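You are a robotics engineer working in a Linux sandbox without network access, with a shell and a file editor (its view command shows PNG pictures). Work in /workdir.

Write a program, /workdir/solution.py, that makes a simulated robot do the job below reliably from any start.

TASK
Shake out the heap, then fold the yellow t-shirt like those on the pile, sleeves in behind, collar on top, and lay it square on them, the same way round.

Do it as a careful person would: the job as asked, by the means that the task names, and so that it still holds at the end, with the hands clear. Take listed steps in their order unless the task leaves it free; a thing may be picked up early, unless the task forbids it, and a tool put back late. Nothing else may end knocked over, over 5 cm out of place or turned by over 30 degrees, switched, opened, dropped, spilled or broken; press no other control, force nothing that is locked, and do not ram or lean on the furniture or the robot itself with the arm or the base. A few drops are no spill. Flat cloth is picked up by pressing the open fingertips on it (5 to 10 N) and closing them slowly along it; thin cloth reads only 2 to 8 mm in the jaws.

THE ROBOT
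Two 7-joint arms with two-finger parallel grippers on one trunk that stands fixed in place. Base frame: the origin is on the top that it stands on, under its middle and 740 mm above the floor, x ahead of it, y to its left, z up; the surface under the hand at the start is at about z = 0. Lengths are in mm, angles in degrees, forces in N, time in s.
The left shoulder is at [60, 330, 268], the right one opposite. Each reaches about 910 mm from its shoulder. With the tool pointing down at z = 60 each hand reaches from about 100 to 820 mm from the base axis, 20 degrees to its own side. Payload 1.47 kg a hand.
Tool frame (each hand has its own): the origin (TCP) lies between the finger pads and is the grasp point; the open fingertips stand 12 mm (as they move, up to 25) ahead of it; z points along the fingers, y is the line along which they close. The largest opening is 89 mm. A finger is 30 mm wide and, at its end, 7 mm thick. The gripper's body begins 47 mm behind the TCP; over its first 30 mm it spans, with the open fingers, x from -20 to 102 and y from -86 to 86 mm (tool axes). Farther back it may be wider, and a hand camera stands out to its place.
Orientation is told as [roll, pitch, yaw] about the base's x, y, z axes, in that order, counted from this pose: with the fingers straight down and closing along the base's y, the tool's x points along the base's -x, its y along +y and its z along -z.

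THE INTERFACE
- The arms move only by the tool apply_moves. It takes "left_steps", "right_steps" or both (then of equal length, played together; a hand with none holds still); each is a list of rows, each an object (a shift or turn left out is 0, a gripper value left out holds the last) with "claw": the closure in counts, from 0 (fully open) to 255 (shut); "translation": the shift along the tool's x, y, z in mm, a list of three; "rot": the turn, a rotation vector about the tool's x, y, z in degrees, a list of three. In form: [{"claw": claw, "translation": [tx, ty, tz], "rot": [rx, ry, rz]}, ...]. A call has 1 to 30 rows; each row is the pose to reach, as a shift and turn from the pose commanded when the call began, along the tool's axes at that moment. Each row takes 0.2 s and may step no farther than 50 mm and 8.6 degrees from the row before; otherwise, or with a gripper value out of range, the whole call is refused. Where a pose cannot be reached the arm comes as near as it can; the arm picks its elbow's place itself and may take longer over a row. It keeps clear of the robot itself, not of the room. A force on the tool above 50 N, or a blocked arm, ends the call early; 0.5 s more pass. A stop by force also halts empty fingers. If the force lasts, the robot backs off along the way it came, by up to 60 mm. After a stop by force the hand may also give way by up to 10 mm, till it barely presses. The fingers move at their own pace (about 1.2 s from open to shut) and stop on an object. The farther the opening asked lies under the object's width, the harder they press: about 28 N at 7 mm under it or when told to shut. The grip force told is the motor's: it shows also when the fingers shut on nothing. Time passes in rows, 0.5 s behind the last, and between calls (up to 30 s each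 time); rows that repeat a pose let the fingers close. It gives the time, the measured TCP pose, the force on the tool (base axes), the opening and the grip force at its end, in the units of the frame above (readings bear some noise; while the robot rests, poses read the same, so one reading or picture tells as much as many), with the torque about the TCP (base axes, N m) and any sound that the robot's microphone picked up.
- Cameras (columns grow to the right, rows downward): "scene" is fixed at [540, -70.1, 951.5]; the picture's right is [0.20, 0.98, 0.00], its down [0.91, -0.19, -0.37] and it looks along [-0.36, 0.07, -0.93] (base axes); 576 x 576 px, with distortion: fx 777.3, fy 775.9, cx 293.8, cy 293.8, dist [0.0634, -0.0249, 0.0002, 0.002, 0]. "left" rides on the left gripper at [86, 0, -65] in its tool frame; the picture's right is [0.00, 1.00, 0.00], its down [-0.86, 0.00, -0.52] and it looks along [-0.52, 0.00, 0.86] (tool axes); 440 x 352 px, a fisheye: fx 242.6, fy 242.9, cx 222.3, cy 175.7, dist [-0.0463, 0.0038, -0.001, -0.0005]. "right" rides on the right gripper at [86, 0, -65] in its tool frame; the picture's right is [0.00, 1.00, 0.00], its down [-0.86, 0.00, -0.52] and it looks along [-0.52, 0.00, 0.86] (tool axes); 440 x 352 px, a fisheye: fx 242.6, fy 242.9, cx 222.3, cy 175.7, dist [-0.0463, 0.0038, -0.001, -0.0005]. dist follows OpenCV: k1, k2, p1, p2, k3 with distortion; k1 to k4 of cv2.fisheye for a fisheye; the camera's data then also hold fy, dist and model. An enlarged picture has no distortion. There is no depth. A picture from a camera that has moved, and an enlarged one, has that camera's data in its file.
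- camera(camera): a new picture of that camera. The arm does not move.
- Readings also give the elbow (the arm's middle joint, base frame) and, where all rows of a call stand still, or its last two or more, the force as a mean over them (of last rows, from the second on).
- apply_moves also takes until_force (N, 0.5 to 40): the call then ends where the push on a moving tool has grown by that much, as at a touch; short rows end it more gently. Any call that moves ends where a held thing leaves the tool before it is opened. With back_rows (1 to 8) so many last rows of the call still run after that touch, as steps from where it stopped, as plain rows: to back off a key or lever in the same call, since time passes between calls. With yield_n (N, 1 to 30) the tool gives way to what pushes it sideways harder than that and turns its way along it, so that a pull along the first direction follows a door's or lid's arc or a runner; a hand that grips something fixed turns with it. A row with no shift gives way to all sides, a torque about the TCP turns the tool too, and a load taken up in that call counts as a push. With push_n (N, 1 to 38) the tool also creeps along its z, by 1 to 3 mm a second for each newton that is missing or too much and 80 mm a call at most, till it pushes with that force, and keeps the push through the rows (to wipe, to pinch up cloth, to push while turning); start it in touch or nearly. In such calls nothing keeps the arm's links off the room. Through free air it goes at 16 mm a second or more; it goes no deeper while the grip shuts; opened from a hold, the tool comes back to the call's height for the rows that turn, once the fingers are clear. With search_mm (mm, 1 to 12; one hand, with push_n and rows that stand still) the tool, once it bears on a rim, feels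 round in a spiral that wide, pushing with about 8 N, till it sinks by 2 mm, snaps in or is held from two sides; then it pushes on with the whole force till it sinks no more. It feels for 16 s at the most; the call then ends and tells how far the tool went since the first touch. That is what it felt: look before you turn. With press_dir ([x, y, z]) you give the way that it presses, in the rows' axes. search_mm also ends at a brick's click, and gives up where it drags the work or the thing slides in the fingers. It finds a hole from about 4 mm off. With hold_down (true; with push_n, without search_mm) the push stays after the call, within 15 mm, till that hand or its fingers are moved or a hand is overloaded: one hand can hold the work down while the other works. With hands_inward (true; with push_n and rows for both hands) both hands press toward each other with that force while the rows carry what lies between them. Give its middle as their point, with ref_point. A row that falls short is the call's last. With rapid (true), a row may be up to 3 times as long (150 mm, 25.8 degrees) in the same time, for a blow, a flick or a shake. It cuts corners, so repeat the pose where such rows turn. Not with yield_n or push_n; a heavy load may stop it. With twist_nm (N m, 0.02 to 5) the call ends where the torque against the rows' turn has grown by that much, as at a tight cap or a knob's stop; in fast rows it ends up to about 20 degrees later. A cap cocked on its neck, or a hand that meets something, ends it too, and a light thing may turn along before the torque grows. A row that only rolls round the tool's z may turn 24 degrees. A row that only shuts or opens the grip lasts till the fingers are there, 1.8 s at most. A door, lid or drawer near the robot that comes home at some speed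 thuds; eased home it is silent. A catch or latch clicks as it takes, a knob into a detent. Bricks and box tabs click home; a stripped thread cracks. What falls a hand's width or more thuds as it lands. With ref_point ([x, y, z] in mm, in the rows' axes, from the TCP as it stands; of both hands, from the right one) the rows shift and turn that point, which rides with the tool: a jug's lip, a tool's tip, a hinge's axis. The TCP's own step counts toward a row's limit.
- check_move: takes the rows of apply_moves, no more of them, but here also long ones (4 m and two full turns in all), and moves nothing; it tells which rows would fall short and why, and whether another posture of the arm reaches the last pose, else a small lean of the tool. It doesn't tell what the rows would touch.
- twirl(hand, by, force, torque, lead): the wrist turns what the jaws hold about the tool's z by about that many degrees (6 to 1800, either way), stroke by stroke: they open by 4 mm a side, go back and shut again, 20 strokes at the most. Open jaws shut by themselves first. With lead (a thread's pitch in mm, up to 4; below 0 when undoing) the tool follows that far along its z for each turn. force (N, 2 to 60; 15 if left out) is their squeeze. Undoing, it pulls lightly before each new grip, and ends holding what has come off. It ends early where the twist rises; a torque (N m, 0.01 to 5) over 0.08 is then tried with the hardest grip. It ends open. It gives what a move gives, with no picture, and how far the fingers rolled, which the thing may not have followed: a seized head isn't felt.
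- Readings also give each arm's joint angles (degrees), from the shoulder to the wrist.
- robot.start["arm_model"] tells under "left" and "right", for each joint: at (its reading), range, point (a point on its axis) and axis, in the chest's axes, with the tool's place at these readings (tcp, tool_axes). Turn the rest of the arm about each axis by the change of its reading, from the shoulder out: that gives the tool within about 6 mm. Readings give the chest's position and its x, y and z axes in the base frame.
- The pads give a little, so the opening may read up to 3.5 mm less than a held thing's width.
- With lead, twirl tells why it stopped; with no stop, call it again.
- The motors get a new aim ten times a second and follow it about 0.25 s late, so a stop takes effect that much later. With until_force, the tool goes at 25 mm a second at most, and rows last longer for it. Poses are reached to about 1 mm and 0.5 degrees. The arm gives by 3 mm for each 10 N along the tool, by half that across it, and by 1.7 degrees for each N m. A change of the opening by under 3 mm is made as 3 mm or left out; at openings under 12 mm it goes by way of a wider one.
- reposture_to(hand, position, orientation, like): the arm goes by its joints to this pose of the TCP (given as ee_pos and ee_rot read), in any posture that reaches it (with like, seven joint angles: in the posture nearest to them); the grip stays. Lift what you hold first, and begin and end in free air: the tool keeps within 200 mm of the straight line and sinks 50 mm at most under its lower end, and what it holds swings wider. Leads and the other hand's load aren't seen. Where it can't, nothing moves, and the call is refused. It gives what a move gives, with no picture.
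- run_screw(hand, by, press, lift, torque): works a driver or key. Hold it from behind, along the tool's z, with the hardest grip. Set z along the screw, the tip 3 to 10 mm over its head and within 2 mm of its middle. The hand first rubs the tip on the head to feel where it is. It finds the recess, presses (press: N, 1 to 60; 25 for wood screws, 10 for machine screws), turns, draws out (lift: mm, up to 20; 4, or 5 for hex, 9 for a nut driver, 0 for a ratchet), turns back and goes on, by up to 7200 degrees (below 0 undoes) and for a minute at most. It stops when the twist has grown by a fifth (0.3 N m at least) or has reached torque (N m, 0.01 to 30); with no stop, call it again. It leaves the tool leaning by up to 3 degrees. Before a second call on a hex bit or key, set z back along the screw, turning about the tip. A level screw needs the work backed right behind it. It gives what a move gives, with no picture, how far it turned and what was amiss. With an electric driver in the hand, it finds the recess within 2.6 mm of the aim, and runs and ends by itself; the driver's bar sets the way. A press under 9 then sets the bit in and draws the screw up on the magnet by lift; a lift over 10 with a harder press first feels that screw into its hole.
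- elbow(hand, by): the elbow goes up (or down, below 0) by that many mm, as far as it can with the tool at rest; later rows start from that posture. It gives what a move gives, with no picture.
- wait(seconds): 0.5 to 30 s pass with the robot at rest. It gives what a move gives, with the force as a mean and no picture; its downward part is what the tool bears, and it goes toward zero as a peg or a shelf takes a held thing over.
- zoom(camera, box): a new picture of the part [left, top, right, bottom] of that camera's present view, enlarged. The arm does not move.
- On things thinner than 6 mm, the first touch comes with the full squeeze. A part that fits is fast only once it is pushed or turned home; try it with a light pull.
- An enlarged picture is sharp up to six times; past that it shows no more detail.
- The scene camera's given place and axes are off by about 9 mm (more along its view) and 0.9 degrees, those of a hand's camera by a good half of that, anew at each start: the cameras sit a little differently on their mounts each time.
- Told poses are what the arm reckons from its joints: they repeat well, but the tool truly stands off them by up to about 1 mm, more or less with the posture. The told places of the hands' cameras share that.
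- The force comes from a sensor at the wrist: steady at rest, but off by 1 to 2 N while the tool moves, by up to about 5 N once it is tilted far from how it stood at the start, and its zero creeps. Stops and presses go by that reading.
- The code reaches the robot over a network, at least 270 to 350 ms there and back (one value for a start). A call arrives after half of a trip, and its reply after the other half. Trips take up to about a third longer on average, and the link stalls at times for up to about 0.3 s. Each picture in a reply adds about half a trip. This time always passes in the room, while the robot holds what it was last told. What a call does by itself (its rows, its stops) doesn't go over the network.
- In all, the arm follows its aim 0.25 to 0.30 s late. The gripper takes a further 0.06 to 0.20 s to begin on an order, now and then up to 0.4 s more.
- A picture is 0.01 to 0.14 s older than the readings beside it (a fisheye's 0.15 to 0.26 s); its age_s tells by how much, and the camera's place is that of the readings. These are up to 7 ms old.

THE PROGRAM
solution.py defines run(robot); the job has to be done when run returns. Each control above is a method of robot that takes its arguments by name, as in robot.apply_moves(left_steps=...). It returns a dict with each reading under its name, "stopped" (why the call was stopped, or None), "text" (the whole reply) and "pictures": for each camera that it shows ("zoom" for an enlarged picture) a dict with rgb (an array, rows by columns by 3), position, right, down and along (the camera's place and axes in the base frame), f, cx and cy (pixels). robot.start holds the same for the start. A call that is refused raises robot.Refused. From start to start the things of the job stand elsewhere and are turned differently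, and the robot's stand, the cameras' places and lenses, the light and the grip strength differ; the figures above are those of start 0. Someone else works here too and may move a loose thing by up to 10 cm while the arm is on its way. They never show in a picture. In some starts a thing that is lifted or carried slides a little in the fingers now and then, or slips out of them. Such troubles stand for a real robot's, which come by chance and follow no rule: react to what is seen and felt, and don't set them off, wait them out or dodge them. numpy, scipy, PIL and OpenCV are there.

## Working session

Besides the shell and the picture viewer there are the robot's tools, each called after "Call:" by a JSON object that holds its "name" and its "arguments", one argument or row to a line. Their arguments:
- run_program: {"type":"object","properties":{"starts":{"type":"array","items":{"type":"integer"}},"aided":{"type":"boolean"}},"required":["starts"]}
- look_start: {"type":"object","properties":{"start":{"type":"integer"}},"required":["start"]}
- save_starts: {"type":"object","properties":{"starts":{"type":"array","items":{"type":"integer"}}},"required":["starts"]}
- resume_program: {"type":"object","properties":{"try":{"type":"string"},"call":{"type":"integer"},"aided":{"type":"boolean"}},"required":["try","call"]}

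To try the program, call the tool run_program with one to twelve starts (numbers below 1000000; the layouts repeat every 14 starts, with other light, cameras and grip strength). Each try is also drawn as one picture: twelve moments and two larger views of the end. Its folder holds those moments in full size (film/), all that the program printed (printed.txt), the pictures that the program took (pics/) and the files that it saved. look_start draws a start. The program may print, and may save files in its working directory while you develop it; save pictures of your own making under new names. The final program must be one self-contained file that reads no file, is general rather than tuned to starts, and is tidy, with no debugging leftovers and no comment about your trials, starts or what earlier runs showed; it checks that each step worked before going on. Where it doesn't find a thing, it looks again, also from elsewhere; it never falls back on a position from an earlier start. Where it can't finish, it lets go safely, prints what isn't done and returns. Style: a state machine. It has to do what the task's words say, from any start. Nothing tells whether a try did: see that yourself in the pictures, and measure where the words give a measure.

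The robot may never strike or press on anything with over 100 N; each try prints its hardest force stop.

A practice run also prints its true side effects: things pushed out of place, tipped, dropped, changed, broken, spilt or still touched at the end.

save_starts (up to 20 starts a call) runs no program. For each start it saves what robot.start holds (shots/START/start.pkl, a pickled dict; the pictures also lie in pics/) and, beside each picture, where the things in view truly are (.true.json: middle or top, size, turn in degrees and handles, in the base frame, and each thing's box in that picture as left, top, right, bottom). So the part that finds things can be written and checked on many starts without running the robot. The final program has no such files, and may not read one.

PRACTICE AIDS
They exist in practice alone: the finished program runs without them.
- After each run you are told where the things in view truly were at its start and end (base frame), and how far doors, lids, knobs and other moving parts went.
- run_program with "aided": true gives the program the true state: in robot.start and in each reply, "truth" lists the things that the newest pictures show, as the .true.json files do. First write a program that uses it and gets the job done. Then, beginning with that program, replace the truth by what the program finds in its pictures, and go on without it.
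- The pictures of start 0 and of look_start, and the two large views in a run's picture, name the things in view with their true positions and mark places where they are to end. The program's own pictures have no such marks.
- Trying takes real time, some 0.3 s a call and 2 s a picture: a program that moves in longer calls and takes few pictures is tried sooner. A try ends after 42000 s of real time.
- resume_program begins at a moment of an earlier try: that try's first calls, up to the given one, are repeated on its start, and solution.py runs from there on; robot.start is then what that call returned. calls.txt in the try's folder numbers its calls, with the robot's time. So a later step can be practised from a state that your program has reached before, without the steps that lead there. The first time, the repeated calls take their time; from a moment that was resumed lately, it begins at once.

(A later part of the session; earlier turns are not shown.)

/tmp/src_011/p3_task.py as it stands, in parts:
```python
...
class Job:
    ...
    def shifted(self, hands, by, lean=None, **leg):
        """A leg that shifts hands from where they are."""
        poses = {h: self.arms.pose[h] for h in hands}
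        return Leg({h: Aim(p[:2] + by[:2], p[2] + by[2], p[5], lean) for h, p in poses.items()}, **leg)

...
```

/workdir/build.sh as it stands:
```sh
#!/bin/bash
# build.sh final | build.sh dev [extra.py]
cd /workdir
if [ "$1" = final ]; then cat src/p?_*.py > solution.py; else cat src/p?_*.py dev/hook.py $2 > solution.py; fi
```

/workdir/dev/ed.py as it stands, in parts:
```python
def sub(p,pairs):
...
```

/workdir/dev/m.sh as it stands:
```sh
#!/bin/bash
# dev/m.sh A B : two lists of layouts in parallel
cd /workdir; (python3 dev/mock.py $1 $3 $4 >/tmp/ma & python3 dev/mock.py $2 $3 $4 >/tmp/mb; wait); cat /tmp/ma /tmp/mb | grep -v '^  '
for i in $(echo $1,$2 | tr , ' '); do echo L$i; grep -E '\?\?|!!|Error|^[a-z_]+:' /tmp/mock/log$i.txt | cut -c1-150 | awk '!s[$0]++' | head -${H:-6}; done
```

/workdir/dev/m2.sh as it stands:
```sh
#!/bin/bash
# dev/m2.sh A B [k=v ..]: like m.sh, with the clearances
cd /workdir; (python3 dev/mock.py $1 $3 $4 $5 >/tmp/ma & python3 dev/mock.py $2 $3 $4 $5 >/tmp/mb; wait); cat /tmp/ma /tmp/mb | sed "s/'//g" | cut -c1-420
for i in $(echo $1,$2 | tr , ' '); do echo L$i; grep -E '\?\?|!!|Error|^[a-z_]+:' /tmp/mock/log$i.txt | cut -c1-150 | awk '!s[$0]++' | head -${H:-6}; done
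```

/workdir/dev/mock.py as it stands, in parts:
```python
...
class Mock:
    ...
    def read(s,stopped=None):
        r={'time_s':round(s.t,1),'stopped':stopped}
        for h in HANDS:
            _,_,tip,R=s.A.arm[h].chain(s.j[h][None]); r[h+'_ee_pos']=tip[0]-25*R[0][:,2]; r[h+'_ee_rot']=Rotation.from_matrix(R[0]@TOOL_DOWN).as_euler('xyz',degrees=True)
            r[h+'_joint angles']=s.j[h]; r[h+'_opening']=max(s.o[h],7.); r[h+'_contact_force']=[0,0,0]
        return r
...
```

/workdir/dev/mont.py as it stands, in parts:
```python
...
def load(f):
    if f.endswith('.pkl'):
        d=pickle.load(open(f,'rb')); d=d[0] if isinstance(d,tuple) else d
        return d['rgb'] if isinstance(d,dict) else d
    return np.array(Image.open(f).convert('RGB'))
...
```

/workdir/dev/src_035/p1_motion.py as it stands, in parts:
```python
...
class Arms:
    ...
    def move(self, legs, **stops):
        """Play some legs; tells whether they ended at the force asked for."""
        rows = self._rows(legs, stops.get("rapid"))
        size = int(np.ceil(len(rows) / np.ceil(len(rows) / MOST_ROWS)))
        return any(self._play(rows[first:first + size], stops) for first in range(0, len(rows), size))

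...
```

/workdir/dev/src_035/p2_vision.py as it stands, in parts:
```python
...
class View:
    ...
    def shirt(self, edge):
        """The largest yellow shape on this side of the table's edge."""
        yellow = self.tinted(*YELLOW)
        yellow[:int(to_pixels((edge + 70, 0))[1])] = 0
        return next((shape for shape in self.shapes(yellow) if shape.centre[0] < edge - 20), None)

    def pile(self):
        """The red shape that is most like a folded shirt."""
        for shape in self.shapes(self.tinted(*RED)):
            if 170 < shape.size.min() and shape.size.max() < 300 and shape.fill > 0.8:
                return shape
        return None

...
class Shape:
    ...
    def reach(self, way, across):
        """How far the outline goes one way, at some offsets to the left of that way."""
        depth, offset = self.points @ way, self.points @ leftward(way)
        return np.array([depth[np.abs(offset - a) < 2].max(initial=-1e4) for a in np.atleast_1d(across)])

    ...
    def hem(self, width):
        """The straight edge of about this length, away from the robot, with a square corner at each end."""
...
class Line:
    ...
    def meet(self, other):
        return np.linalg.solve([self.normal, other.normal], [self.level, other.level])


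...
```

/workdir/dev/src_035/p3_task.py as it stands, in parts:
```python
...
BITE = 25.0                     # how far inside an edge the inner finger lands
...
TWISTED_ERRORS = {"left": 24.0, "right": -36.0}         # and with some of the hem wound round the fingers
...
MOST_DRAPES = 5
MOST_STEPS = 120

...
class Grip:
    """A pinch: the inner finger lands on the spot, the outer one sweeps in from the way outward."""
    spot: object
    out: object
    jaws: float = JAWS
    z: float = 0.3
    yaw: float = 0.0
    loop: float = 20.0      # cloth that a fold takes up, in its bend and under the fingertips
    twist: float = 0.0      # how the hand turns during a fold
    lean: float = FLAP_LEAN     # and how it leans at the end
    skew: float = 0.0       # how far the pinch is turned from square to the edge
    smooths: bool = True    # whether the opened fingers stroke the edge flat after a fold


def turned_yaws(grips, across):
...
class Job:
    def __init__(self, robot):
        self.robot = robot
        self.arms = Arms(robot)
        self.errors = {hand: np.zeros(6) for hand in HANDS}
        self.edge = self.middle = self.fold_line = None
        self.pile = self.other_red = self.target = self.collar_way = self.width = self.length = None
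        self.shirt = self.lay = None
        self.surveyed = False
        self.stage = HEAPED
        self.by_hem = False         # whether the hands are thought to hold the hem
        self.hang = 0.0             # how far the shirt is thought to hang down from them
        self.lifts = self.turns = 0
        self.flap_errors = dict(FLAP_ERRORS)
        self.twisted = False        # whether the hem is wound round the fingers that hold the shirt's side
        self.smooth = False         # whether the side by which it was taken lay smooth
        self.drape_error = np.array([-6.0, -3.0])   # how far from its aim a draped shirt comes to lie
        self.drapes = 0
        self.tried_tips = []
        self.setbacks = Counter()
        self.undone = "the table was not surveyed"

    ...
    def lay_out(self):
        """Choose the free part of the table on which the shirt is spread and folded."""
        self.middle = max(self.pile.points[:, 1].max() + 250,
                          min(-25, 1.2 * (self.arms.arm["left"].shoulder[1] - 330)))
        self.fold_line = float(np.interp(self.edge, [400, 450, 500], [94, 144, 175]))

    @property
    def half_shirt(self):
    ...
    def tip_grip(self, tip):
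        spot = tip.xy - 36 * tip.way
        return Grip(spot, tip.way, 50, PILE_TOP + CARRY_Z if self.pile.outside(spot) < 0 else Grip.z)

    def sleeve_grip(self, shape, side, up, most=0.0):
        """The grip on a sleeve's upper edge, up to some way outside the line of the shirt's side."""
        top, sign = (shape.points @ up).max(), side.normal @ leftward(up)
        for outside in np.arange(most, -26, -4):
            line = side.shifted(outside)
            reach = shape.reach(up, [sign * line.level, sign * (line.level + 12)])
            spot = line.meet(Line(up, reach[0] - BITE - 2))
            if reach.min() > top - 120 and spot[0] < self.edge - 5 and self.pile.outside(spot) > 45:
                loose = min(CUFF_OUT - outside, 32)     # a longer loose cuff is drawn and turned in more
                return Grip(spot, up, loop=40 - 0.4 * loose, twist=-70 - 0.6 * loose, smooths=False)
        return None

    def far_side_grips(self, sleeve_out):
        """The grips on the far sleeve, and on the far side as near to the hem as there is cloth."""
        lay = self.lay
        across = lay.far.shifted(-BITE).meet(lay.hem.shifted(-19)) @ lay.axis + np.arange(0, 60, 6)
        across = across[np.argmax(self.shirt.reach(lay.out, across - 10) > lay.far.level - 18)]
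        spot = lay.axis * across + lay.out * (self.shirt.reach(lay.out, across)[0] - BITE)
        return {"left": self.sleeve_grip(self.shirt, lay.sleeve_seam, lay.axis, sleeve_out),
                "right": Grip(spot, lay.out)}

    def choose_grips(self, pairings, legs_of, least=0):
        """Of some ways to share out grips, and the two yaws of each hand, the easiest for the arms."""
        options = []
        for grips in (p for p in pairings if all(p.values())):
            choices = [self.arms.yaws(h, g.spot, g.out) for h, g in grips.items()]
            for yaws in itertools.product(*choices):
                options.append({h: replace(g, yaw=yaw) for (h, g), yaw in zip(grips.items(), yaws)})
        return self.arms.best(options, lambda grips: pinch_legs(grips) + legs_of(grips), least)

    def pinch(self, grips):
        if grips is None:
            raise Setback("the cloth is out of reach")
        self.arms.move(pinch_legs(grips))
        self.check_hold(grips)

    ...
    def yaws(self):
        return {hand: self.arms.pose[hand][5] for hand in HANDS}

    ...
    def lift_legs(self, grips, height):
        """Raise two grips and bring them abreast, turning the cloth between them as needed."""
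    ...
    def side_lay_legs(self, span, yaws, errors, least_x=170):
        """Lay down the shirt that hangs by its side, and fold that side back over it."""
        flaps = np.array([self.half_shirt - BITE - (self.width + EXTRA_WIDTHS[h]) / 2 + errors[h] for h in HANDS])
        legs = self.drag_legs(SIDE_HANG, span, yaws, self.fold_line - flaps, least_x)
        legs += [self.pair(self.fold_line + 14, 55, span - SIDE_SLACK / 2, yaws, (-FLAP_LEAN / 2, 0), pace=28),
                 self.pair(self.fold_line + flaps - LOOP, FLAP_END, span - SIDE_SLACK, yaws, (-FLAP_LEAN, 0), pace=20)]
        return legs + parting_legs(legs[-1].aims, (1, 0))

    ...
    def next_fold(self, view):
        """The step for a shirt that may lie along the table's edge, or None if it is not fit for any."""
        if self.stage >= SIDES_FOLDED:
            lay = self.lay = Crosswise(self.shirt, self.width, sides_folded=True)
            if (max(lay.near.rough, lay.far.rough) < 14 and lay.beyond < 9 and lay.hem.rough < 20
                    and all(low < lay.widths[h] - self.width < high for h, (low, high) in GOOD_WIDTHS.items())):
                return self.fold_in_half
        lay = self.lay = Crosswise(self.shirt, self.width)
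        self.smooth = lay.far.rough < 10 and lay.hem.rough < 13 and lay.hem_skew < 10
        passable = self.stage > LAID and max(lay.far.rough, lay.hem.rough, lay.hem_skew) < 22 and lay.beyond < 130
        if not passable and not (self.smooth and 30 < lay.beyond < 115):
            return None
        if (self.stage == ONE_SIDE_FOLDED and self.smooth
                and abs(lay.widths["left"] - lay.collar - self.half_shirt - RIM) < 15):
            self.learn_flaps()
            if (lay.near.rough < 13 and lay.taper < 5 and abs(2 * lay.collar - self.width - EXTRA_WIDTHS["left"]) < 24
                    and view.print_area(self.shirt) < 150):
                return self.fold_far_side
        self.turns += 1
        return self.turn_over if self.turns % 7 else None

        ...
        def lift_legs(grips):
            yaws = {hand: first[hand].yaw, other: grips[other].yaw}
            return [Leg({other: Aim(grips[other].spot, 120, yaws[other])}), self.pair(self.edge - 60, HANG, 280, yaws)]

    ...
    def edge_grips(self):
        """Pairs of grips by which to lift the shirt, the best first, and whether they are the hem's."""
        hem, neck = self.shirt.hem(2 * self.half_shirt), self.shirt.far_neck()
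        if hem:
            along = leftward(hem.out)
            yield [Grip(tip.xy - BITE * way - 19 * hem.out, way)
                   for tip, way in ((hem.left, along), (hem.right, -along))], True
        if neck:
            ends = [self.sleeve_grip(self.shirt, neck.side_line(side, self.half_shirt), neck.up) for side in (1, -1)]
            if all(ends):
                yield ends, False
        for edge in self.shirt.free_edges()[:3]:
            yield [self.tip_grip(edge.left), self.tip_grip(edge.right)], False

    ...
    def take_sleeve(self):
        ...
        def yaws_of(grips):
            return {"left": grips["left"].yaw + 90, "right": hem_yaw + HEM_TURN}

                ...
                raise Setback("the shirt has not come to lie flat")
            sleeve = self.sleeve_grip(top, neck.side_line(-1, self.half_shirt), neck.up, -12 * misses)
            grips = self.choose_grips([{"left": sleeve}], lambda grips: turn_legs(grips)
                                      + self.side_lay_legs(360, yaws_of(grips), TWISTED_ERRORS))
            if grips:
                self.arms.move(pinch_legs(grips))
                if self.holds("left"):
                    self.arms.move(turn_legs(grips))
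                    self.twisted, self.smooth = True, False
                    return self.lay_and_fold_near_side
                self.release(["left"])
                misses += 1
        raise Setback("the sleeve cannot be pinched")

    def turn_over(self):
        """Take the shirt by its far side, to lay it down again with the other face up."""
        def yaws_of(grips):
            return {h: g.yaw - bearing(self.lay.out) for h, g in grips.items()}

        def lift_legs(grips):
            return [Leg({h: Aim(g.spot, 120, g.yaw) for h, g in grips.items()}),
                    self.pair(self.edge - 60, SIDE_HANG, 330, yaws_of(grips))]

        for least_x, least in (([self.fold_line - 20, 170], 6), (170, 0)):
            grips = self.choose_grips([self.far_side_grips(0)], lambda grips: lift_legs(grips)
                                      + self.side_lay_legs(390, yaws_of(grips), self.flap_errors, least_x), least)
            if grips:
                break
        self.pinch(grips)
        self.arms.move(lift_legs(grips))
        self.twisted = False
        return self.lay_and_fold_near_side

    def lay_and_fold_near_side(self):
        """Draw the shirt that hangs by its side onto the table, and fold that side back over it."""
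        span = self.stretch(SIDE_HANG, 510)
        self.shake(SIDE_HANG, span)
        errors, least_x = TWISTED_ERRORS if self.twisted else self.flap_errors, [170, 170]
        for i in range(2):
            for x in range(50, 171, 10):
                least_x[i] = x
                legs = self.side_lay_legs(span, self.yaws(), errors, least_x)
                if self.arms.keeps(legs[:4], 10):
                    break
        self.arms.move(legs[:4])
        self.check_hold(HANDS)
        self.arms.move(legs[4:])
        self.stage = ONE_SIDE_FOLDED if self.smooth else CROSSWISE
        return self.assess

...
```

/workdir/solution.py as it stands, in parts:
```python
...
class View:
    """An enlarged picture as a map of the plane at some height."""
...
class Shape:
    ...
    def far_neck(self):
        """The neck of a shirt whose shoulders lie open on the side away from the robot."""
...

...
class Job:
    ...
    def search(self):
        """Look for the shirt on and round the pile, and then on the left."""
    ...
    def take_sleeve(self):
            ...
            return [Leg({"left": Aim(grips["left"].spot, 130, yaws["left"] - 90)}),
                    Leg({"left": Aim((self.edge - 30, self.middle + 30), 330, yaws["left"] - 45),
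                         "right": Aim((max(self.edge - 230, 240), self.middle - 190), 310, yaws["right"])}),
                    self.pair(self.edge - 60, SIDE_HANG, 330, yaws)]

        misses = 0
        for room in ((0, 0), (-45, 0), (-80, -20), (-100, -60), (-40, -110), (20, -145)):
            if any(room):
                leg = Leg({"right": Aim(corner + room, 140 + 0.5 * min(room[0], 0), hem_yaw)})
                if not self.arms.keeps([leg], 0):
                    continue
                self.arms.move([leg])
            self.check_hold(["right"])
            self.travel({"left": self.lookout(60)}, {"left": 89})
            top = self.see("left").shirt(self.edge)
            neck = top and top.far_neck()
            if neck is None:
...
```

View /tmp/m0.png

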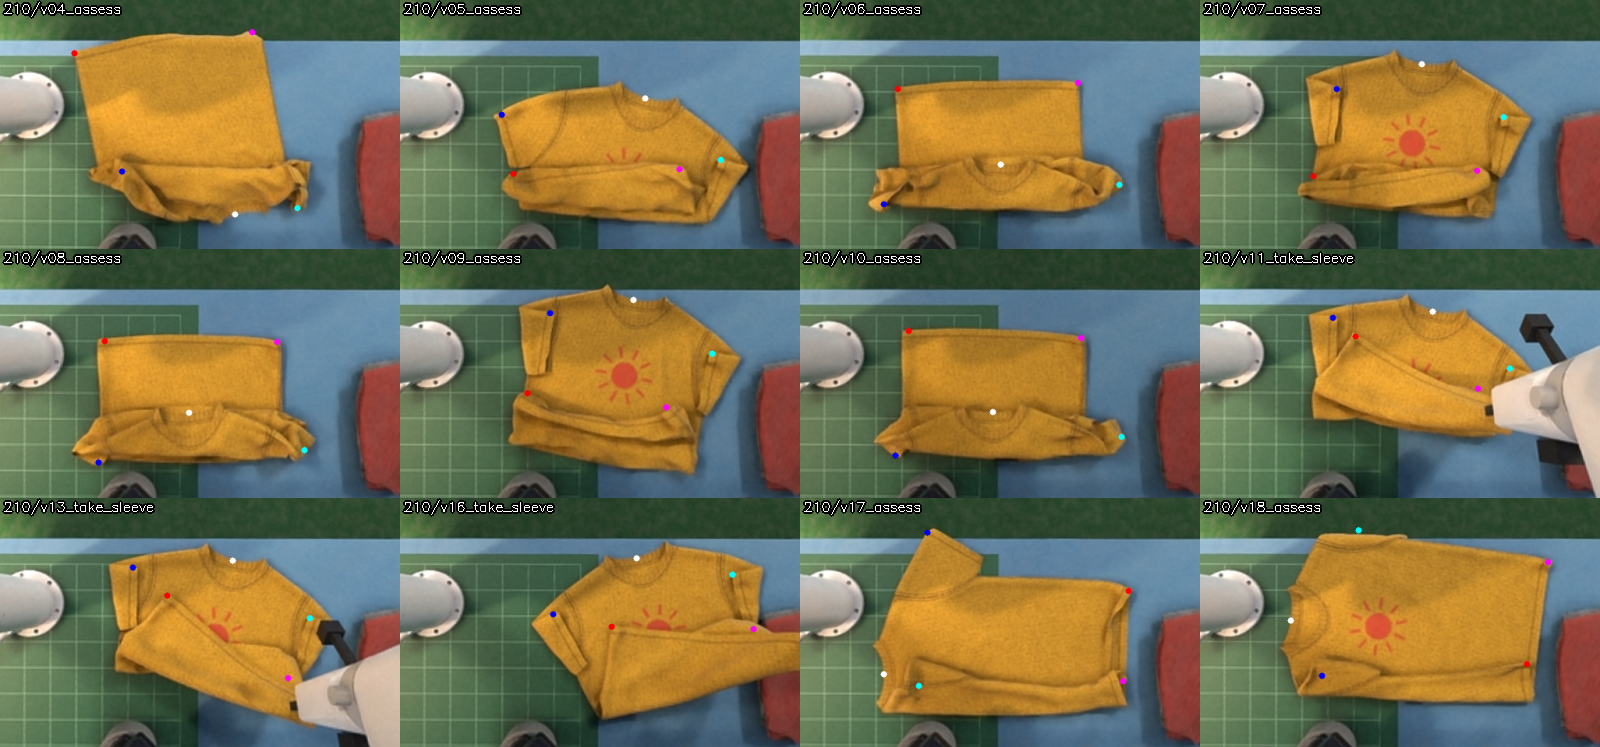

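```bash
cd /workdir && cat dev/ed.py && cat > /tmp/e1.py <<'EOF'
exec(open('/workdir/dev/ed.py').read())
sub('p3_task.py',[
("""        self.edge = self.middle = self.fold_line = None
""","""        self.edge = self.middle = self.fold_line = self.sleeve_inset = None
"""),
("""        self.twisted = False        # whether the hem is wound round the fingers that hold the shirt's side
""","""        self.grip_errors = None     # the flap errors for the way in which the shirt's side is held
"""),
("""        \"\"\"Choose the free part of the table on which the shirt is spread and folded.\"\"\"
""","""        \"\"\"Choose the free part of the table on which the shirt is spread and folded.

        On a short table the far sleeve hangs over the edge and holds the shirt back as it is laid
        down, so the other sleeve is then held farther in.
        \"\"\"
"""),
("""[94, 144, 175]))
""","""[92, 144, 175]))
        self.sleeve_inset = float(np.interp(self.edge, [400, 440], [24, 0]))
"""),
("""    smooths: bool = True    # whether the opened fingers stroke the edge flat after a fold
""","""    smooths: bool = True    # whether the opened fingers stroke the edge flat after a fold
    outside: float = 0.0    # on a sleeve: how far outside the line of the shirt's side
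"""),
("""    def sleeve_grip(self, shape, side, up, most=0.0):""","""    def sleeve_grip(self, shape, side, up, most=0.0, off_edge=5.0):"""),
("""        for outside in np.arange(most, -26, -4):""","""        for outside in np.arange(most, min(most, 0) - 26, -4):"""),
("""spot[0] < self.edge - 5 and""","""spot[0] < self.edge - off_edge and"""),
("""twist=-70 - 0.6 * loose, smooths=False)""","""twist=-70 - 0.6 * loose, smooths=False, outside=outside)"""),
(("    def far_side_grips","    def choose_grips"),'''    def far_side_grips(self, sleeve_out, off_edge=5.0):
        """The grips on the far sleeve, and on the far side as near to the hem as there is cloth and room."""
        lay = self.lay
        across = lay.far.shifted(-BITE).meet(lay.hem.shifted(-19)) @ lay.axis + np.arange(0, 60, 6)
        spots = np.outer(across, lay.axis) + np.outer(self.shirt.reach(lay.out, across) - BITE, lay.out)
        good = (self.shirt.reach(lay.out, across - 10) > lay.far.level - 18) & (self.pile.outside(spots) > 30)
        return {"left": self.sleeve_grip(self.shirt, lay.sleeve_seam, lay.axis, sleeve_out, off_edge),
                "right": Grip(spots[np.argmax(good)], lay.out)}

'''),
("""            yield [Grip(tip.xy - BITE * way - 19 * hem.out, way)
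                   for tip, way in ((hem.left, along), (hem.right, -along))], True
""","""            left, right = (Grip(tip.xy - BITE * way - 19 * hem.out, way)
                           for tip, way in ((hem.left, along), (hem.right, -along)))
            yield [left, right], True
            yield [self.tip_grip(hem.left), right], True
"""),
("""self.twisted, self.smooth = True, False""","""self.grip_errors, self.smooth = TWISTED_ERRORS, False"""),
(("        for least_x, least in (([self.fold_line - 20, 170], 6), (170, 0)):","    def lay_and_fold_near_side"),'''        def errors_of(grips):
            return {**self.flap_errors, "left": self.flap_errors["left"] + grips["left"].outside + self.sleeve_inset}

        ways = ([self.fold_line - 20, 170], 6), (170, 0)
        for outside, (least_x, least) in itertools.product(range(0, 61, 12), ways):
            grips = self.choose_grips(
                [self.far_side_grips(outside - self.sleeve_inset, 14)],
                lambda grips: lift_legs(grips) + self.side_lay_legs(390, yaws_of(grips), errors_of(grips), least_x), least)
            if grips:
                self.pinch(grips)
                self.arms.move(lift_legs(grips))
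                self.grip_errors = errors_of(grips)
                return self.lay_and_fold_near_side
        return self.take_edge

'''),
("""        errors, least_x = TWISTED_ERRORS if self.twisted else self.flap_errors, [170, 170]
""","""        least_x = [170, 170]
"""),
("""self.side_lay_legs(span, self.yaws(), errors, least_x)""","""self.side_lay_legs(span, self.yaws(), self.grip_errors, least_x)"""),
("lay.beyond < 9 and","lay.beyond < 12 and"),
("MOST_STEPS = 120","MOST_STEPS = 200"),
])
EOF
python3 /tmp/e1.py && ./build.sh dev && sed -n '/def turn_over/,/def fold_far_side/p' src/p3_task.py; grep -vE '^   #[0-9]+ t=|plan worst|pic v' runs/035_start199/log.txt | cut -c1-200 | sed -n 14,50p
```

```text
def sub(p,pairs):
    p='/workdir/src/'+p if p[0]=='p' else p
    s=open(p).read()
    for a,b in pairs:
        if isinstance(a,tuple):
            i=s.index(a[0]); assert s.count(a[0])==1,(s.count(a[0]),a[0]); j=s.index(a[1],i) if a[1] else len(s); s=s[:i]+b+s[j:]
        else:
            assert s.count(a)==1,(s.count(a),a)
            s=s.replace(a,b)
    open(p,'w').write(s)
    def turn_over(self):
        """Take the shirt by its far side, to lay it down again with the other face up."""
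        def yaws_of(grips):
            return {h: g.yaw - bearing(self.lay.out) for h, g in grips.items()}

        def lift_legs(grips):
            return [Leg({h: Aim(g.spot, 120, g.yaw) for h, g in grips.items()}),
                    self.pair(self.edge - 60, SIDE_HANG, 330, yaws_of(grips))]

        def errors_of(grips):
            return {**self.flap_errors, "left": self.flap_errors["left"] + grips["left"].outside + self.sleeve_inset}

        ways = ([self.fold_line - 20, 170], 6), (170, 0)
        for outside, (least_x, least) in itertools.product(range(0, 61, 12), ways):
            grips = self.choose_grips(
                [self.far_side_grips(outside - self.sleeve_inset, 14)],
                lambda grips: lift_legs(grips) + self.side_lay_legs(390, yaws_of(grips), errors_of(grips), least_x), least)
            if grips:
                self.pinch(grips)
                self.arms.move(lift_legs(grips))
                self.grip_errors = errors_of(grips)
                return self.lay_and_fold_near_side
        return self.take_edge

    def lay_and_fold_near_side(self):
        """Draw the shirt that hangs by its side onto the table, and fold that side back over it."""
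        span = self.stretch(SIDE_HANG, 510)
        self.shake(SIDE_HANG, span)
        least_x = [170, 170]
        for i in range(2):
            for x in range(50, 171, 10):
                least_x[i] = x
                legs = self.side_lay_legs(span, self.yaws(), self.grip_errors, least_x)
                if self.arms.keeps(legs[:4], 10):
                    break
        self.arms.move(legs[:4])
        self.check_hold(HANDS)
        self.arms.move(legs[4:])
        self.stage = ONE_SIDE_FOLDED if self.smooth else CROSSWISE
        return self.assess

    def fold_far_side(self):
== take_edge
   grips {'l': ([168.0, 230.0], 263, 0), 'r': ([379.0, 66.0], 285, 0)} 
== shake_out
   span 305
   drag end [([120.0, 219.0], 175), ([120.0, -86.0], 175)]
== assess
   shape 1 114654 [286.8  77.2] [412.1 399.9] fill 0.70 print 1782 [0.29, 0.3, 0.33, 0.33]
== turn_over
   grips {'l': ([436.0, 247.0], 172, 0), 'r': ([323.0, -96.0], 262, 0)} 
== lay_and_fold_near_side
   span 391
   drag end [([149.0, 212.0], 45), ([128.0, -179.0], 45)]
== assess
   shape 3 148836 [331.7  12.3] [363.1 517.7] fill 0.79 print 0 [0.26, 0.28, 0.3, 0.31]
   cross w 267 352 len 490 hemskew 0.9 taper 12.0 rough 5/1/1 beyond 36 ang -9.5 near 158 collar 178 line 175 errs [4, -1]
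== turn_over
   ?? best right room -7 (0,0) leg 3 L[499, 170, 0, 0, 0, 170] R[424, -227, 0, -3, -16, 260]
   ?? best right room -7 (0,0) leg 3 L[499, 170, 0, 24, -4, -10] R[424, -227, 0, -3, -16, 260]
   ?? best right room -7 (0,0) leg 3 L[499, 170, 0, 0, 0, 170] R[424, -227, 0, -3, -16, 260]
   ?? best right room -7 (0,0) leg 3 L[499, 170, 0, 24, -4, -10] R[424, -227, 0, -3, -16, 260]
turn_over: the cloth is out of reach
== let_go
== assess
   shape 3 148912 [331.7  12.3] [363.1 517.7] fill 0.79 print 0 [0.26, 0.28, 0.3, 0.31]
   cross w 267 352 len 489 hemskew 0.6 taper 11.9 rough 5/1/2 beyond 36 ang -9.5 near 158 collar 178 line 175 errs [10, -5]
== turn_over
   ?? best right room -8 (0,0) leg 3 L[499, 170, 0, 0, 0, 171] R[424, -227, 0, -2, -12, 81]
   ?? best right room -8 (0,0) leg 3 L[499, 170, 0, 24, -4, -9] R[424, -227, 0, -2, -12, 81]
   ?? best right room -8 (0,0) leg 3 L[499, 170, 0, 0, 0, 171] R[424, -227, 0, -2, -12, 81]
   ?? best right room -8 (0,0) leg 3 L[499, 170, 0, 24, -4, -9] R[424, -227, 0, -2, -12, 81]
turn_over: the cloth is out of reach
== let_go
== assess
   shape 3 148816 [332.5  12.9] [361.7 520.7] fill 0.79 print 0 [0.25, 0.28, 0.3, 0.31]
   cross w 266 353 len 489 hemskew 0.8 taper 12.1 rough 7/1/1 beyond 35 ang -9.7 near 158 collar 177 line 175 errs [15, -10]
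== turn_over
   ?? best right room -7 (0,0) leg 3 L[499, 170, 0, 0, 0, 170] R[424, -227, 0, -3, -16, 260]
```

```bash
cd /workdir && sed -i 's/(self.pile.outside(spots) > 30)/(self.pile.outside(spots) > 40)/; s/range(0, 61, 12)/range(0, 49, 12)/' src/p3_task.py && ./build.sh dev && cat dev/mock.py
```

```text
"kinematic mock with scripted cloth outlines, to catch bugs and check reach"
import pickle,sys,os,time
src=open(os.environ.get('SRC','/workdir/solution.py')).read(); exec(src)
LAY={0:(45,403,(143,-528),185,(265,-276)),1:(0,503,(256,-484),177,(369,-226)),3:(0,503,(281,-333),179,(359,-59)),4:(0,503,(285,-330),186,(360,-55)),6:(0,503,(264,-434),176,(313,-166)),7:(0,453,(172,-569),188,(311,-318)),8:(0,453,(198,-584),179,(269,-308)),10:(0,503,(296,-334),179,(344,-24)),11:(0,453,(216,-575),184,(303,-295)),12:(0,503,(320,-339),172,(386,-54))}
HALF=np.array([(0,177),(290,177),(295,215),(360,260),(438,138),(462,78),(478,58),(458,25),(458,0)],float); SHIRT=np.vstack([HALF,HALF[::-1]*[1,-1]])
HEAP=np.array([(118,-62),(80,30),(10,95),(-22,104),(-60,50),(-80,20),(-119,0),(-100,-30),(-50,-70),(30,-95),(70,-80)],float)
class Mock:
    mock=True
    class Refused(Exception): pass
    def __init__(s,S,flip=False):
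        s.start=pickle.load(open(f'/workdir/shots/{S}/start.pkl','rb')); s.L=LAY[S]; s.A=Arms(s); s.j={h:s.A.joints(h) for h in HANDS}; s.t=0; s.o={h:88. for h in HANDS}; s.done=[]; s.flip=flip
        s.B=Arms(s); w=heading(s.L[3]); s.B.set_room(s.L[0],s.L[1],Shape(np.round(to_pixels([np.array(s.L[2])+a*w+b*leftward(w) for a,b in((114,101),(114,-101),(-114,-101),(-114,101))])).astype(np.int32)[:,None])); s.low=(99,'');s.lean={}
    def read(s,stopped=None):
        r={'time_s':round(s.t,1),'stopped':stopped}
        for h in HANDS:
            _,_,tip,R=s.A.arm[h].chain(s.j[h][None]); r[h+'_ee_pos']=tip[0]-25*R[0][:,2]; r[h+'_ee_rot']=Rotation.from_matrix(R[0]@TOOL_DOWN).as_euler('xyz',degrees=True)
            r[h+'_joint angles']=s.j[h]; r[h+'_opening']=max(s.o[h],7.); r[h+'_contact_force']=[0,0,0]
        return r
    def watch(s):
        b={h:s.B.arm[h].balls(s.j[h][None]) for h in HANDS}; st=s.spy.state
        g=[gaps(b['left'],BALL_RADII,b['right'],BALL_RADII)[0,0]]+[s.B.room_gap(b[h])[0] for h in HANDS]
        ln=[np.degrees(np.arccos(-s.A.arm[h].chain(s.j[h][None])[3][0][2,2].clip(-1,1))) for h in HANDS]
        if min(g)<2: print('   LOW',st,np.round(g),why(s.B,Plan({h:np.r_[s.B.arm[h].chain(s.j[h][None])[2][0],0,0,0] for h in HANDS},s.j)))
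        e=s.lean.setdefault(st,[99,99,99,0,0]); s.lean[st]=[min(a,int(x)) for a,x in zip(e,g)]+[max(a,int(x)) for a,x in zip(e[3:],ln)]
    def apply_moves(s,rapid=False,until_force=None,**k):
        base={h:s.A.arm[h].chain(s.j[h][None])[2:] for h in HANDS}; n=len(next(iter(k.values()))); assert n<=30; prev={h:(np.zeros(3),np.zeros(3)) for h in HANDS}
        for i in range(n):
            for key,rows in k.items():
                h=key[:-6]; row=rows[i]; R0=base[h][1][0]; t=np.array(row['translation']); rv=np.array(row['rot'])
                da=np.degrees((Rotation.from_rotvec(prev[h][1],degrees=True).inv()*Rotation.from_rotvec(rv,degrees=True)).magnitude())
                if np.linalg.norm(t-prev[h][0])>50*(3 if rapid else 1) or da>8.6*(3 if rapid else 1): raise s.Refused(f'row too long {np.linalg.norm(t-prev[h][0])} {da}')
                prev[h]=(t,rv); R=R0@Rotation.from_rotvec(rv,degrees=True).as_matrix(); tip=base[h][0][0]-25*R0[:,2]+R0@t+25*R[:,2]
                for it in range(4):
                    P,ax,p,Rc=s.A.arm[h].chain(s.j[h][None]); e=np.r_[(tip-p[0])/300,Rotation.from_matrix(R@Rc[0].T).as_rotvec()]
                    J=np.c_[np.cross(ax[0],p[0]-P[0])/300,ax[0]].T; s.j[h]=s.j[h]+np.degrees(np.linalg.pinv(J,1e-3)@e)*(.5 if it==0 else 1)
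                    lim=np.array(s.start['arm_model'][h]['range']); s.j[h]=np.clip(s.j[h],lim[:,0],lim[:,1])
                if 'claw' in row: s.o[h]=88.8*(1-row['claw']/255)
            s.t+=.2; s.watch()
            if until_force and abs(np.diff([(s.B.arm[h].chain(s.j[h][None])[2])[0,1] for h in HANDS]))>{'spread':450,'take_edge':328}.get(s.prev,380): s.t+=.85; return s.read('touch')
        s.t+=.85; return s.read()
    def check_move(s,**k): return {'text':'every row is in reach','stopped':None}
    def reposture_to(s,hand,position,orientation,like):
        a=s.j[hand].copy()
        for f in np.linspace(0,1,10): s.j[hand]=a+f*(np.array(like)-a); s.watch()
        s.t+=3; return s.read()
    def zoom(s,camera,box):
        ang,E,pc,pw,hc=s.L; j=s.spy.job; st=s.spy.state; im=np.zeros((1400,1700,3),np.uint8); im[:]=(35,60,35)
        def poly(P,c): cv2.fillPoly(im,[np.round(np.c_[800-np.array(P)[:,1],900-np.array(P)[:,0]]).astype(np.int32)],c)
        rect=lambda a,b,c,d:[(a,c),(b,c),(b,d),(a,d)]
        poly(rect(E-700,E,-900,800),(90,125,150)); poly(rect(E-480,E-30,pc[1]+415,pc[1]+990),(65,100,70))
        for k in range(9): poly(rect(E-455+50*k,E-453+50*k,pc[1]+440,pc[1]+965),(110,140,110)); poly(rect(E-455,E-55,pc[1]+440+50*k,pc[1]+442+50*k),(110,140,110))
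        C=j.middle or 0; x0=(j.fold_line or 0)+float(os.environ.get('DX',-10)); Y=(170,125,35); last=[x for x in s.done if x not in('assess','survey','let_go')]
        if st!='assess' and st not in s.done[-1:]: pass
        prev=s.prev if st=='assess' else None
        if st=='spread': sg=1 if s.o['left']<20 else -1; poly([(E-170,C+240*sg),(E-110,C-100*sg),(E-190,C-220*sg),(E-240,C-100*sg)],Y)
        elif st=='take_sleeve': poly(np.clip(SHIRT,[200,-999],999)+[E-462-49,C+np.clip(40-C,0,40)],Y)
        elif prev=='shake_out': poly((np.array([(0,177),(0,-177),(-260,-177),(-300,-230),(-330,-170),(-330,170),(-300,230),(-260,177)])@Rotation.from_euler('z',12,degrees=True).as_matrix()[:2,:2])+[E-85,C],Y)
        elif prev=='lay_and_fold_near_side':
            poly(np.clip(SHIRT[:,::-1],[-105,-999],999)+[x0+105,C-200],Y)
            if s.flip: poly(rect(x0+80,x0+125,C+80,C+125),(150,50,40)); s.flip=False
        elif prev=='fold_far_side': poly(np.clip(SHIRT[:,::-1],[-100,-999],[100,999])*np.c_[1+SHIRT[:,0]/5500,SHIRT[:,0]*0+1]+[x0+108,C-200],Y)
        elif prev=='fold_in_half': poly(rect(x0,x0+210,C+30,C+275),Y)
        elif st in('assess','survey'): poly(HEAP+hc,Y)
        _,_,tip,R=s.B.arm[camera].chain(s.j[camera][None]); R=R[0]; pos=tip[0]+R@[86,0,-90]; ax=np.array([R@[0,1,0],R@[-.856,0,-.517],R@[-.517,0,.856]])
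        K=np.array([[197.5,0,225],[0,197.5,291],[0,0,1]]); Hm=lambda z:K@ax@np.c_[[0,-1,0],[-1,0,0],np.array([900,800,z])-pos]
        out=cv2.warpPerspective(im,Hm(0),(440,440)); im[:]=0; w=heading(pw); poly([np.array(pc)+a*w+b*leftward(w) for a,b in rect(-114,114,-101,101)],(130,50,40)); poly([np.array(pc)+a*w+b*leftward(w) for a,b in rect(60,64,-40,40)],(80,30,25))
        top=cv2.warpPerspective(im,Hm(40),(440,440)); out=np.where(top[...,:1]>60,top,out); F=s.B.frame; s.t+=.5
        return {**s.read(),'pictures':{'zoom':dict(rgb=out,position=F.T@pos,right=F.T@ax[0],down=F.T@ax[1],along=F.T@ax[2],f=197.5,cx=225,cy=291)}}
    prev=None
if __name__=='__main__':
    os.makedirs('/tmp/mock',exist_ok=True); os.chdir('/tmp/mock')
    for kv in sys.argv[2:]: k,v=kv.split('='); globals()[k]=eval(v)
    for S in sys.argv[1].split(','):
        m=Mock(int(S.rstrip('f')),S.endswith('f')); t=time.time(); out=sys.stdout; sys.stdout=open(f'/tmp/mock/log{S}.txt','w')
        Spy.__setattr__=lambda s,k,v:(setattr(m,'prev',s.__dict__.get('state')) if k=='state' else None,object.__setattr__(s,k,v))[0]
        MOST_STEPS=int(os.environ.get('N',20)); run(m); sys.stdout.close(); sys.stdout=out; L=open(f'/tmp/mock/log{S}.txt').read().split('\n')
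        print(S,f'cpu {time.time()-t:.0f} sim {m.t:.0f}',' '.join(l[3:12] for l in L if (l.startswith('==') or 'short' in l) and 'assess' not in l),'|',L[-2][:150]); print('    ',{k[:8]:v for k,v in m.lean.items()})
```

```bash
cd /workdir && DX=-15 H=12 N=9 dev/m2.sh 0 7 ; grep -c take_sleeve /tmp/mock/log0.txt /tmp/mock/log7.txt; sed 's/140 + 0.5 \* min(room\[0\], 0), hem_yaw)/140 + 0.5 * min(room[0], 0), hem_yaw + HEM_TURN)/' solution.py > /tmp/s2.py; SRC=/tmp/s2.py DX=-15 H=12 N=9 dev/m2.sh 0 7;  grep -c take_sleeve /tmp/mock/log0.txt /tmp/mock/log7.txt
```

```text
0 cpu 22 sim 135 survey spread shake_out take_edge shake_out take_slee lay_and_f let_go | Not done: the shirt is not folded and laid on the pile.
     {survey: [99, 41, 11, 16, 14], assess: [99, 31, 28, 15, 21], spread: [85, 22, 21, 25, 15], shake_ou: [96, 28, 19, 23, 23], take_edg: [99, 18, 32, 19, 11], take_sle: [6, 46, 18, 14, 23], lay_and_: [99, 16, 21, 30, 29], let_go: [99, 57, 20, 8, 25]}
7 cpu 21 sim 141 survey spread shake_out take_edge shake_out take_slee lay_and_f let_go | Not done: the shirt is not folded and laid on the pile.
     {survey: [99, 99, 26, 14, 14], assess: [99, 47, 18, 18, 32], spread: [9, 31, 22, 27, 14], shake_ou: [99, 39, 13, 22, 41], take_edg: [99, 45, 45, 13, 0], take_sle: [16, 40, 68, 35, 5], lay_and_: [99, 37, 23, 29, 43], let_go: [99, 66, 51, 7, 22]}
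L0
   ?? best between -8 (22,17) leg 0 L[276, -255, 193, -8, -32, 247] R[190, -282, 140, -16, 0, 180]
   ?? best between -14 (21,17) leg 0 L[276, -255, 193, -24, -24, 112] R[190, -282, 140, -16, 0, 180]
   ?? best right miss 8 (0,0) leg 0 L[256, -206, 275, -8, -32, 135] R[145, -282, 118, -24, 0, 180]
   ?? best between 6 (23,18) leg 0 L[276, -255, 193, -16, -24, 247] R[145, -282, 118, -24, 0, 180]
   ?? best right miss 8 (0,0) leg 0 L[276, -255, 193, -16, -8, 247] R[110, -302, 100, -24, 0, 180]
   ?? best between 5 (21,18) leg 0 L[297, -305, 110, 0, -52, 89] R[110, -302, 100, -24, 0, 180]
L7
/tmp/mock/log0.txt:5
/tmp/mock/log7.txt:2
0 cpu 21 sim 134 survey spread shake_out take_edge shake_out take_slee lay_and_f let_go | Not done: the shirt is not folded and laid on the pile.
     {survey: [99, 41, 11, 16, 14], assess: [99, 31, 28, 15, 21], spread: [85, 22, 21, 25, 15], shake_ou: [96, 28, 19, 23, 23], take_edg: [99, 18, 32, 19, 11], take_sle: [12, 46, 20, 25, 25], lay_and_: [99, 16, 20, 30, 29], let_go: [99, 57, 20, 8, 25]}
7 cpu 19 sim 141 survey spread shake_out take_edge shake_out take_slee lay_and_f let_go | Not done: the shirt is not folded and laid on the pile.
     {survey: [99, 99, 26, 14, 14], assess: [99, 47, 18, 18, 32], spread: [9, 31, 22, 27, 14], shake_ou: [99, 39, 13, 22, 41], take_edg: [99, 45, 45, 13, 0], take_sle: [16, 40, 68, 35, 5], lay_and_: [99, 37, 23, 29, 43], let_go: [99, 66, 51, 7, 22]}
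L0
   ?? best between -8 (22,17) leg 0 L[276, -255, 193, -8, -32, 247] R[190, -282, 140, -16, 0, 180]
   ?? best between -14 (21,17) leg 0 L[276, -255, 193, -24, -24, 112] R[190, -282, 140, -16, 0, 180]
   ?? best between 3 (21,22) leg 0 L[297, -305, 110, 0, -24, 89] R[145, -282, 118, -16, 16, 105]
   ?? best between 3 (22,22) leg 0 L[297, -305, 110, 0, -28, 269] R[145, -282, 118, -16, 16, 105]
L7
/tmp/mock/log0.txt:4
/tmp/mock/log7.txt:2
```

```bash
cd /workdir && sed -i 's/+\[E-462-49,C+np.clip(40-C,0,40)\],Y)/+[E-462-49+float(os.environ.get("SX",0)),C+np.clip(40-C,0,40)+float(os.environ.get("SY",0))],Y)/' dev/mock.py && for off in "-30 -22" "-45 -10"; do set -- $off; for s in solution.py /tmp/s2.py; do SX=$1 SY=$2 SRC=$s N=7 python3 dev/mock.py 0 | cut -c1-100 | head -1; grep -E '\?\?|pic.*sleeve' /tmp/mock/log0.txt | cut -c1-130; done; done
```

```text
0 cpu 9 sim 101 survey spread shake_out take_edge shake_out let_go | Not done: the shirt is not fold
0 cpu 9 sim 101 survey spread shake_out take_edge shake_out let_go | Not done: the shirt is not fold
0 cpu 8 sim 101 survey spread shake_out take_edge shake_out let_go | Not done: the shirt is not fold
0 cpu 9 sim 101 survey spread shake_out take_edge shake_out let_go | Not done: the shirt is not fold
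```

```bash
cd /workdir && for off in "-30 -22" "-42 -10"; do set -- $off; for s in /workdir/solution.py /tmp/s2.py; do SX=$1 SY=$2 SRC=$s N=8 python3 dev/mock.py 0 | cut -c1-100 | head -1; grep -E '\?\?|pic.*sleeve' /tmp/mock/log0.txt | cut -c1-130; done; done
```

```text
0 cpu 11 sim 133 survey spread shake_out take_edge shake_out take_slee let_go | Not done: the shirt 
   #40 pic v05_take_sleeve None
   ?? best padded 4 (16,11) leg 0 L[241, -216, 275, -8, -32, 135] R[190, -282, 140, -16, 0, 180]
   ?? best padded -24 (18,11) leg 0 L[237, -201, 299, -24, -24, 64] R[190, -282, 140, -16, 0, 180]
   #43 pic v06_take_sleeve None
   ?? best between -3 (21,13) leg 0 L[241, -216, 275, -24, -24, 135] R[145, -282, 118, -24, 0, 180]
   ?? best padded -14 (18,11) leg 0 L[237, -201, 299, -24, -24, 64] R[145, -282, 118, -24, 0, 180]
   #46 pic v07_take_sleeve None
   ?? best between 5 (21,14) leg 0 L[254, -271, 193, -24, -24, 112] R[110, -302, 100, -24, 0, 180]
   ?? best padded -7 (18,11) leg 0 L[245, -232, 252, -24, -24, 26] R[110, -302, 100, -24, 0, 180]
   #49 pic v08_take_sleeve None
   ?? best between 2 (23,18) leg 9 L[246, -325, 130, -24, -24, -90] R[90, -342, 90, -24, 0, 180]
   ?? best between -4 (18,18) leg 6 L[246, -325, 0, 0, -28, 90] R[90, -342, 90, -24, 0, 180]
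   #52 pic v09_take_sleeve None
   ?? best left joint -5 (1,176) leg 1 L[267, -326, 22, 0, -12, -90] R[150, -392, 120, -16, 0, 180]
   ?? best between 13 (19,18) leg 1 L[267, -326, 22, 0, -8, 90] R[150, -392, 120, -16, 0, 180]
   #55 pic v10_take_sleeve None
0 cpu 10 sim 128 survey spread shake_out take_edge shake_out take_slee let_go | Not done: the shirt 
   #40 pic v05_take_sleeve None
   ?? best padded 4 (16,11) leg 0 L[241, -216, 275, -8, -32, 135] R[190, -282, 140, -16, 0, 180]
   ?? best padded -24 (18,11) leg 0 L[237, -201, 299, -24, -24, 64] R[190, -282, 140, -16, 0, 180]
   #43 pic v06_take_sleeve None
   ?? best between -26 (17,17) leg 0 L[267, -326, 110, 0, -28, -90] R[145, -282, 118, -16, 16, 105]
   ?? best between -26 (16,17) leg 0 L[267, -326, 110, 0, -28, 90] R[145, -282, 118, -16, 16, 105]
   #46 pic v07_take_sleeve None
   ?? best between -4 (22,17) leg 0 L[267, -326, 110, 0, -36, -90] R[110, -302, 100, -24, 8, 105]
   ?? best between 5 (21,22) leg 0 L[267, -326, 110, 0, -48, 90] R[110, -302, 100, -24, 8, 105]
   #49 pic v08_take_sleeve None
0 cpu 9 sim 104 survey spread shake_out take_edge shake_out take_slee let_go | Not done: the shirt i
   #40 pic v05_take_sleeve None
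0 cpu 9 sim 104 survey spread shake_out take_edge shake_out take_slee let_go | Not done: the shirt i
   #40 pic v05_take_sleeve None
```

```bash
cd /workdir && python3 - <<'EOF'
import glob,pickle,numpy as np,re
exec(open('/workdir/solution.py').read())
R=[]
for d in sorted(glob.glob('runs/028_*')+glob.glob('runs/035_*')):
    fs=sorted(glob.glob(d+'/v*.pkl')); prev=''
    for f in fs:
        if 'take_sleeve' in f and 'take_sleeve' not in prev:
            v=pickle.load(open(f,'rb')); n=v['frame']@v['truth']['yellow t-shirt']['neck']; R.append((round(v['edge']),round(n[0]-v['edge']),d[-3:]))
        prev=f
print(sorted(R))
EOF
```

```text
[(403, -65, '224'), (403, -43, '210'), (404, -74, '182'), (406, 8, '196'), (451, -75, '176'), (451, -46, '189'), (452, -67, '204'), (453, -73, '207'), (453, -66, '217'), (453, -45, '207'), (454, -65, '175'), (454, -65, '203'), (455, -67, '179'), (502, -60, '169'), (502, -53, '197'), (502, -32, '206'), (503, -65, '174'), (503, -55, '180'), (503, -42, '209'), (504, -57, '172'), (504, -55, '198'), (504, -37, '201'), (504, -31, '177'), (505, -59, '171'), (505, -54, '199')]
```

```bash
cd /workdir && python3 - <<'EOF'
import glob,pickle,numpy as np,re
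exec(open('/workdir/solution.py').read())
R=[]
for d in sorted(glob.glob('runs/028_*')+glob.glob('runs/035_*')):
    st=[];sp=None;pv=None
    for l in open(d+'/log.txt'):
        l=l.strip()
        if l.startswith('=='): st.append(l[3:])
        if l.startswith('span'): sp=int(l[5:])
        m=re.search(r'pic (v\d+_\w+)',l)
        if m:
            v=pickle.load(open(f'{d}/{m.group(1)}.pkl','rb'))
            if st[-3:]==['take_edge','shake_out','assess'] and v['truth'].get('yellow t-shirt'):
                s=View(pv['pic'],pv['frame'],4).shirt(pv['edge']); s2=View(v['pic'],v['frame'],4).shirt(v['edge'])
                y=v['truth']['yellow t-shirt']; C=np.array([v['frame']@c for c in y['own_corners']]); n=v['frame']@y['neck']
                print(d[-3:],m.group(1)[:3],round(v['edge']),'by', 'hem ' if s.hem(355) else 'neck' if s.far_neck() else 'free',sp,'hem x',(C[:2,0]-v['edge']).round(),'neck',round(n[0]-v['edge']),'max',round(s2.points[:,0].max()-v['edge']),'->','hem' if s2.hem(355) else 'neck' if s2.far_neck() else 'free')
            pv=v
EOF
```

```text
169 v05 502 by free 309 hem x [ -44. -137.] neck -333 max -47 -> hem
169 v11 502 by free 304 hem x [-311. -352.] neck -39 max -19 -> neck
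169 v12 502 by neck 367 hem x [ -97. -107.] neck -339 max -94 -> hem
172 v05 504 by neck 379 hem x [-317. -337.] neck -184 max -127 -> neck
172 v06 504 by neck 345 hem x [-150.  -45.] neck -315 max -43 -> hem
175 v05 454 by neck 370 hem x [-108.  -93.] neck -285 max -90 -> hem
176 v05 451 by neck 370 hem x [-103.  -95.] neck -279 max -91 -> hem
179 v05 455 by free 533 hem x [-309. -256.] neck -266 max -93 -> free
179 v06 455 by free 216 hem x [-120.   16.] neck -270 max 18 -> hem
180 v05 503 by free 344 hem x [-302. -311.] neck -131 max -103 -> neck
180 v06 503 by neck 330 hem x [-125.  -36.] neck -355 max -32 -> hem
182 v05 404 by free 286 hem x [-286. -262.] neck -325 max -65 -> free
182 v06 404 by free 298 hem x [-166.  -34.] neck -254 max -37 -> free
182 v10 404 by free 309 hem x [-238.  -78.] neck -257 max -83 -> hem
189 v05 451 by neck 362 hem x [-116. -102.] neck -283 max -99 -> hem
196 v05 406 by free 330 hem x [-262. -262.] neck -114 max -89 -> neck
196 v06 406 by neck 370 hem x [-76. -90.] neck -237 max -71 -> hem
197 v05 502 by neck 366 hem x [-95. -91.] neck -355 max -82 -> hem
199 v05 505 by free 305 hem x [-369. -159.] neck -253 max -28 -> free
199 v12 505 by free 315 hem x [-167.  -21.] neck -422 max -19 -> hem
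201 v05 504 by free 328 hem x [-336. -349.] neck -121 max -92 -> neck
201 v06 504 by neck 345 hem x [-84. -75.] neck -345 max -74 -> hem
203 v05 454 by free 516 hem x [-257. -212.] neck -302 max -125 -> free
203 v06 454 by free 218 hem x [-144.   17.] neck -334 max 10 -> free
203 v07 454 by free 301 hem x [-288. -284.] neck -70 max -55 -> neck
203 v08 454 by neck 362 hem x [-114. -103.] neck -285 max -98 -> hem
204 v05 452 by neck 361 hem x [-103.  -95.] neck -287 max -89 -> hem
207 v17 453 by free 454 hem x [-283. -301.] neck -220 max -145 -> neck
210 v05 403 by neck 321 hem x [-258. -249.] neck -113 max -84 -> neck
210 v06 403 by neck 365 hem x [-94. -82.] neck -240 max -79 -> hem
210 v07 403 by hem  320 hem x [-262. -252.] neck -46 max -24 -> neck
210 v08 403 by neck 368 hem x [-100. -102.] neck -238 max -87 -> hem
210 v09 403 by hem  314 hem x [-201. -228.] neck -22 max 8 -> neck
210 v10 403 by neck 374 hem x [-82. -95.] neck -236 max -75 -> hem
217 v05 453 by neck 370 hem x [-103. -105.] neck -279 max -92 -> hem
224 v19 403 by neck 431 hem x [-298. -133.] neck -256 max -79 -> free
224 v20 403 by free 311 hem x [-234. -239.] neck -294 max -68 -> free
224 v21 403 by free 417 hem x [-224. -296.] neck -240 max -70 -> free
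```

```bash
cd /workdir && for L in 7 8 1 4 0; do for off in "-28 -10" "-35 20" "-15 10"; do set -- $off; for s in /workdir/solution.py /tmp/s2.py; do SX=$1 SY=$2 SRC=$s N=8 python3 dev/mock.py $L >/dev/null; echo -n "L$L $off: $(grep -cE 'pic.*sleeve' /tmp/mock/log$L.txt) $(grep -E '^take_sleeve:' /tmp/mock/log$L.txt)  |  "; done; echo; done; done
```

```text
L7 -28 -10: 1   |  L7 -28 -10: 1   |  
L7 -35 20: 1   |  L7 -35 20: 1   |  
L7 -15 10: 1   |  L7 -15 10: 1   |  
L8 -28 -10: 1   |  L8 -28 -10: 1   |  
L8 -35 20: 1   |  L8 -35 20: 1   |  
L8 -15 10: 1   |  L8 -15 10: 1   |  
L1 -28 -10: 1   |  L1 -28 -10: 1   |  
L1 -35 20: 2   |  L1 -35 20: 2   |  
L1 -15 10: 2   |  L1 -15 10: 2   |  
L4 -28 -10: 2   |  L4 -28 -10: 2   |  
L4 -35 20: 2   |  L4 -35 20: 2   |  
L4 -15 10: 2   |  L4 -15 10: 2   |  
L0 -28 -10: 4   |  L0 -28 -10: 3   |  
L0 -35 20: 4   |  L0 -35 20: 3   |  
L0 -15 10: 4   |  L0 -15 10: 3   |  
```

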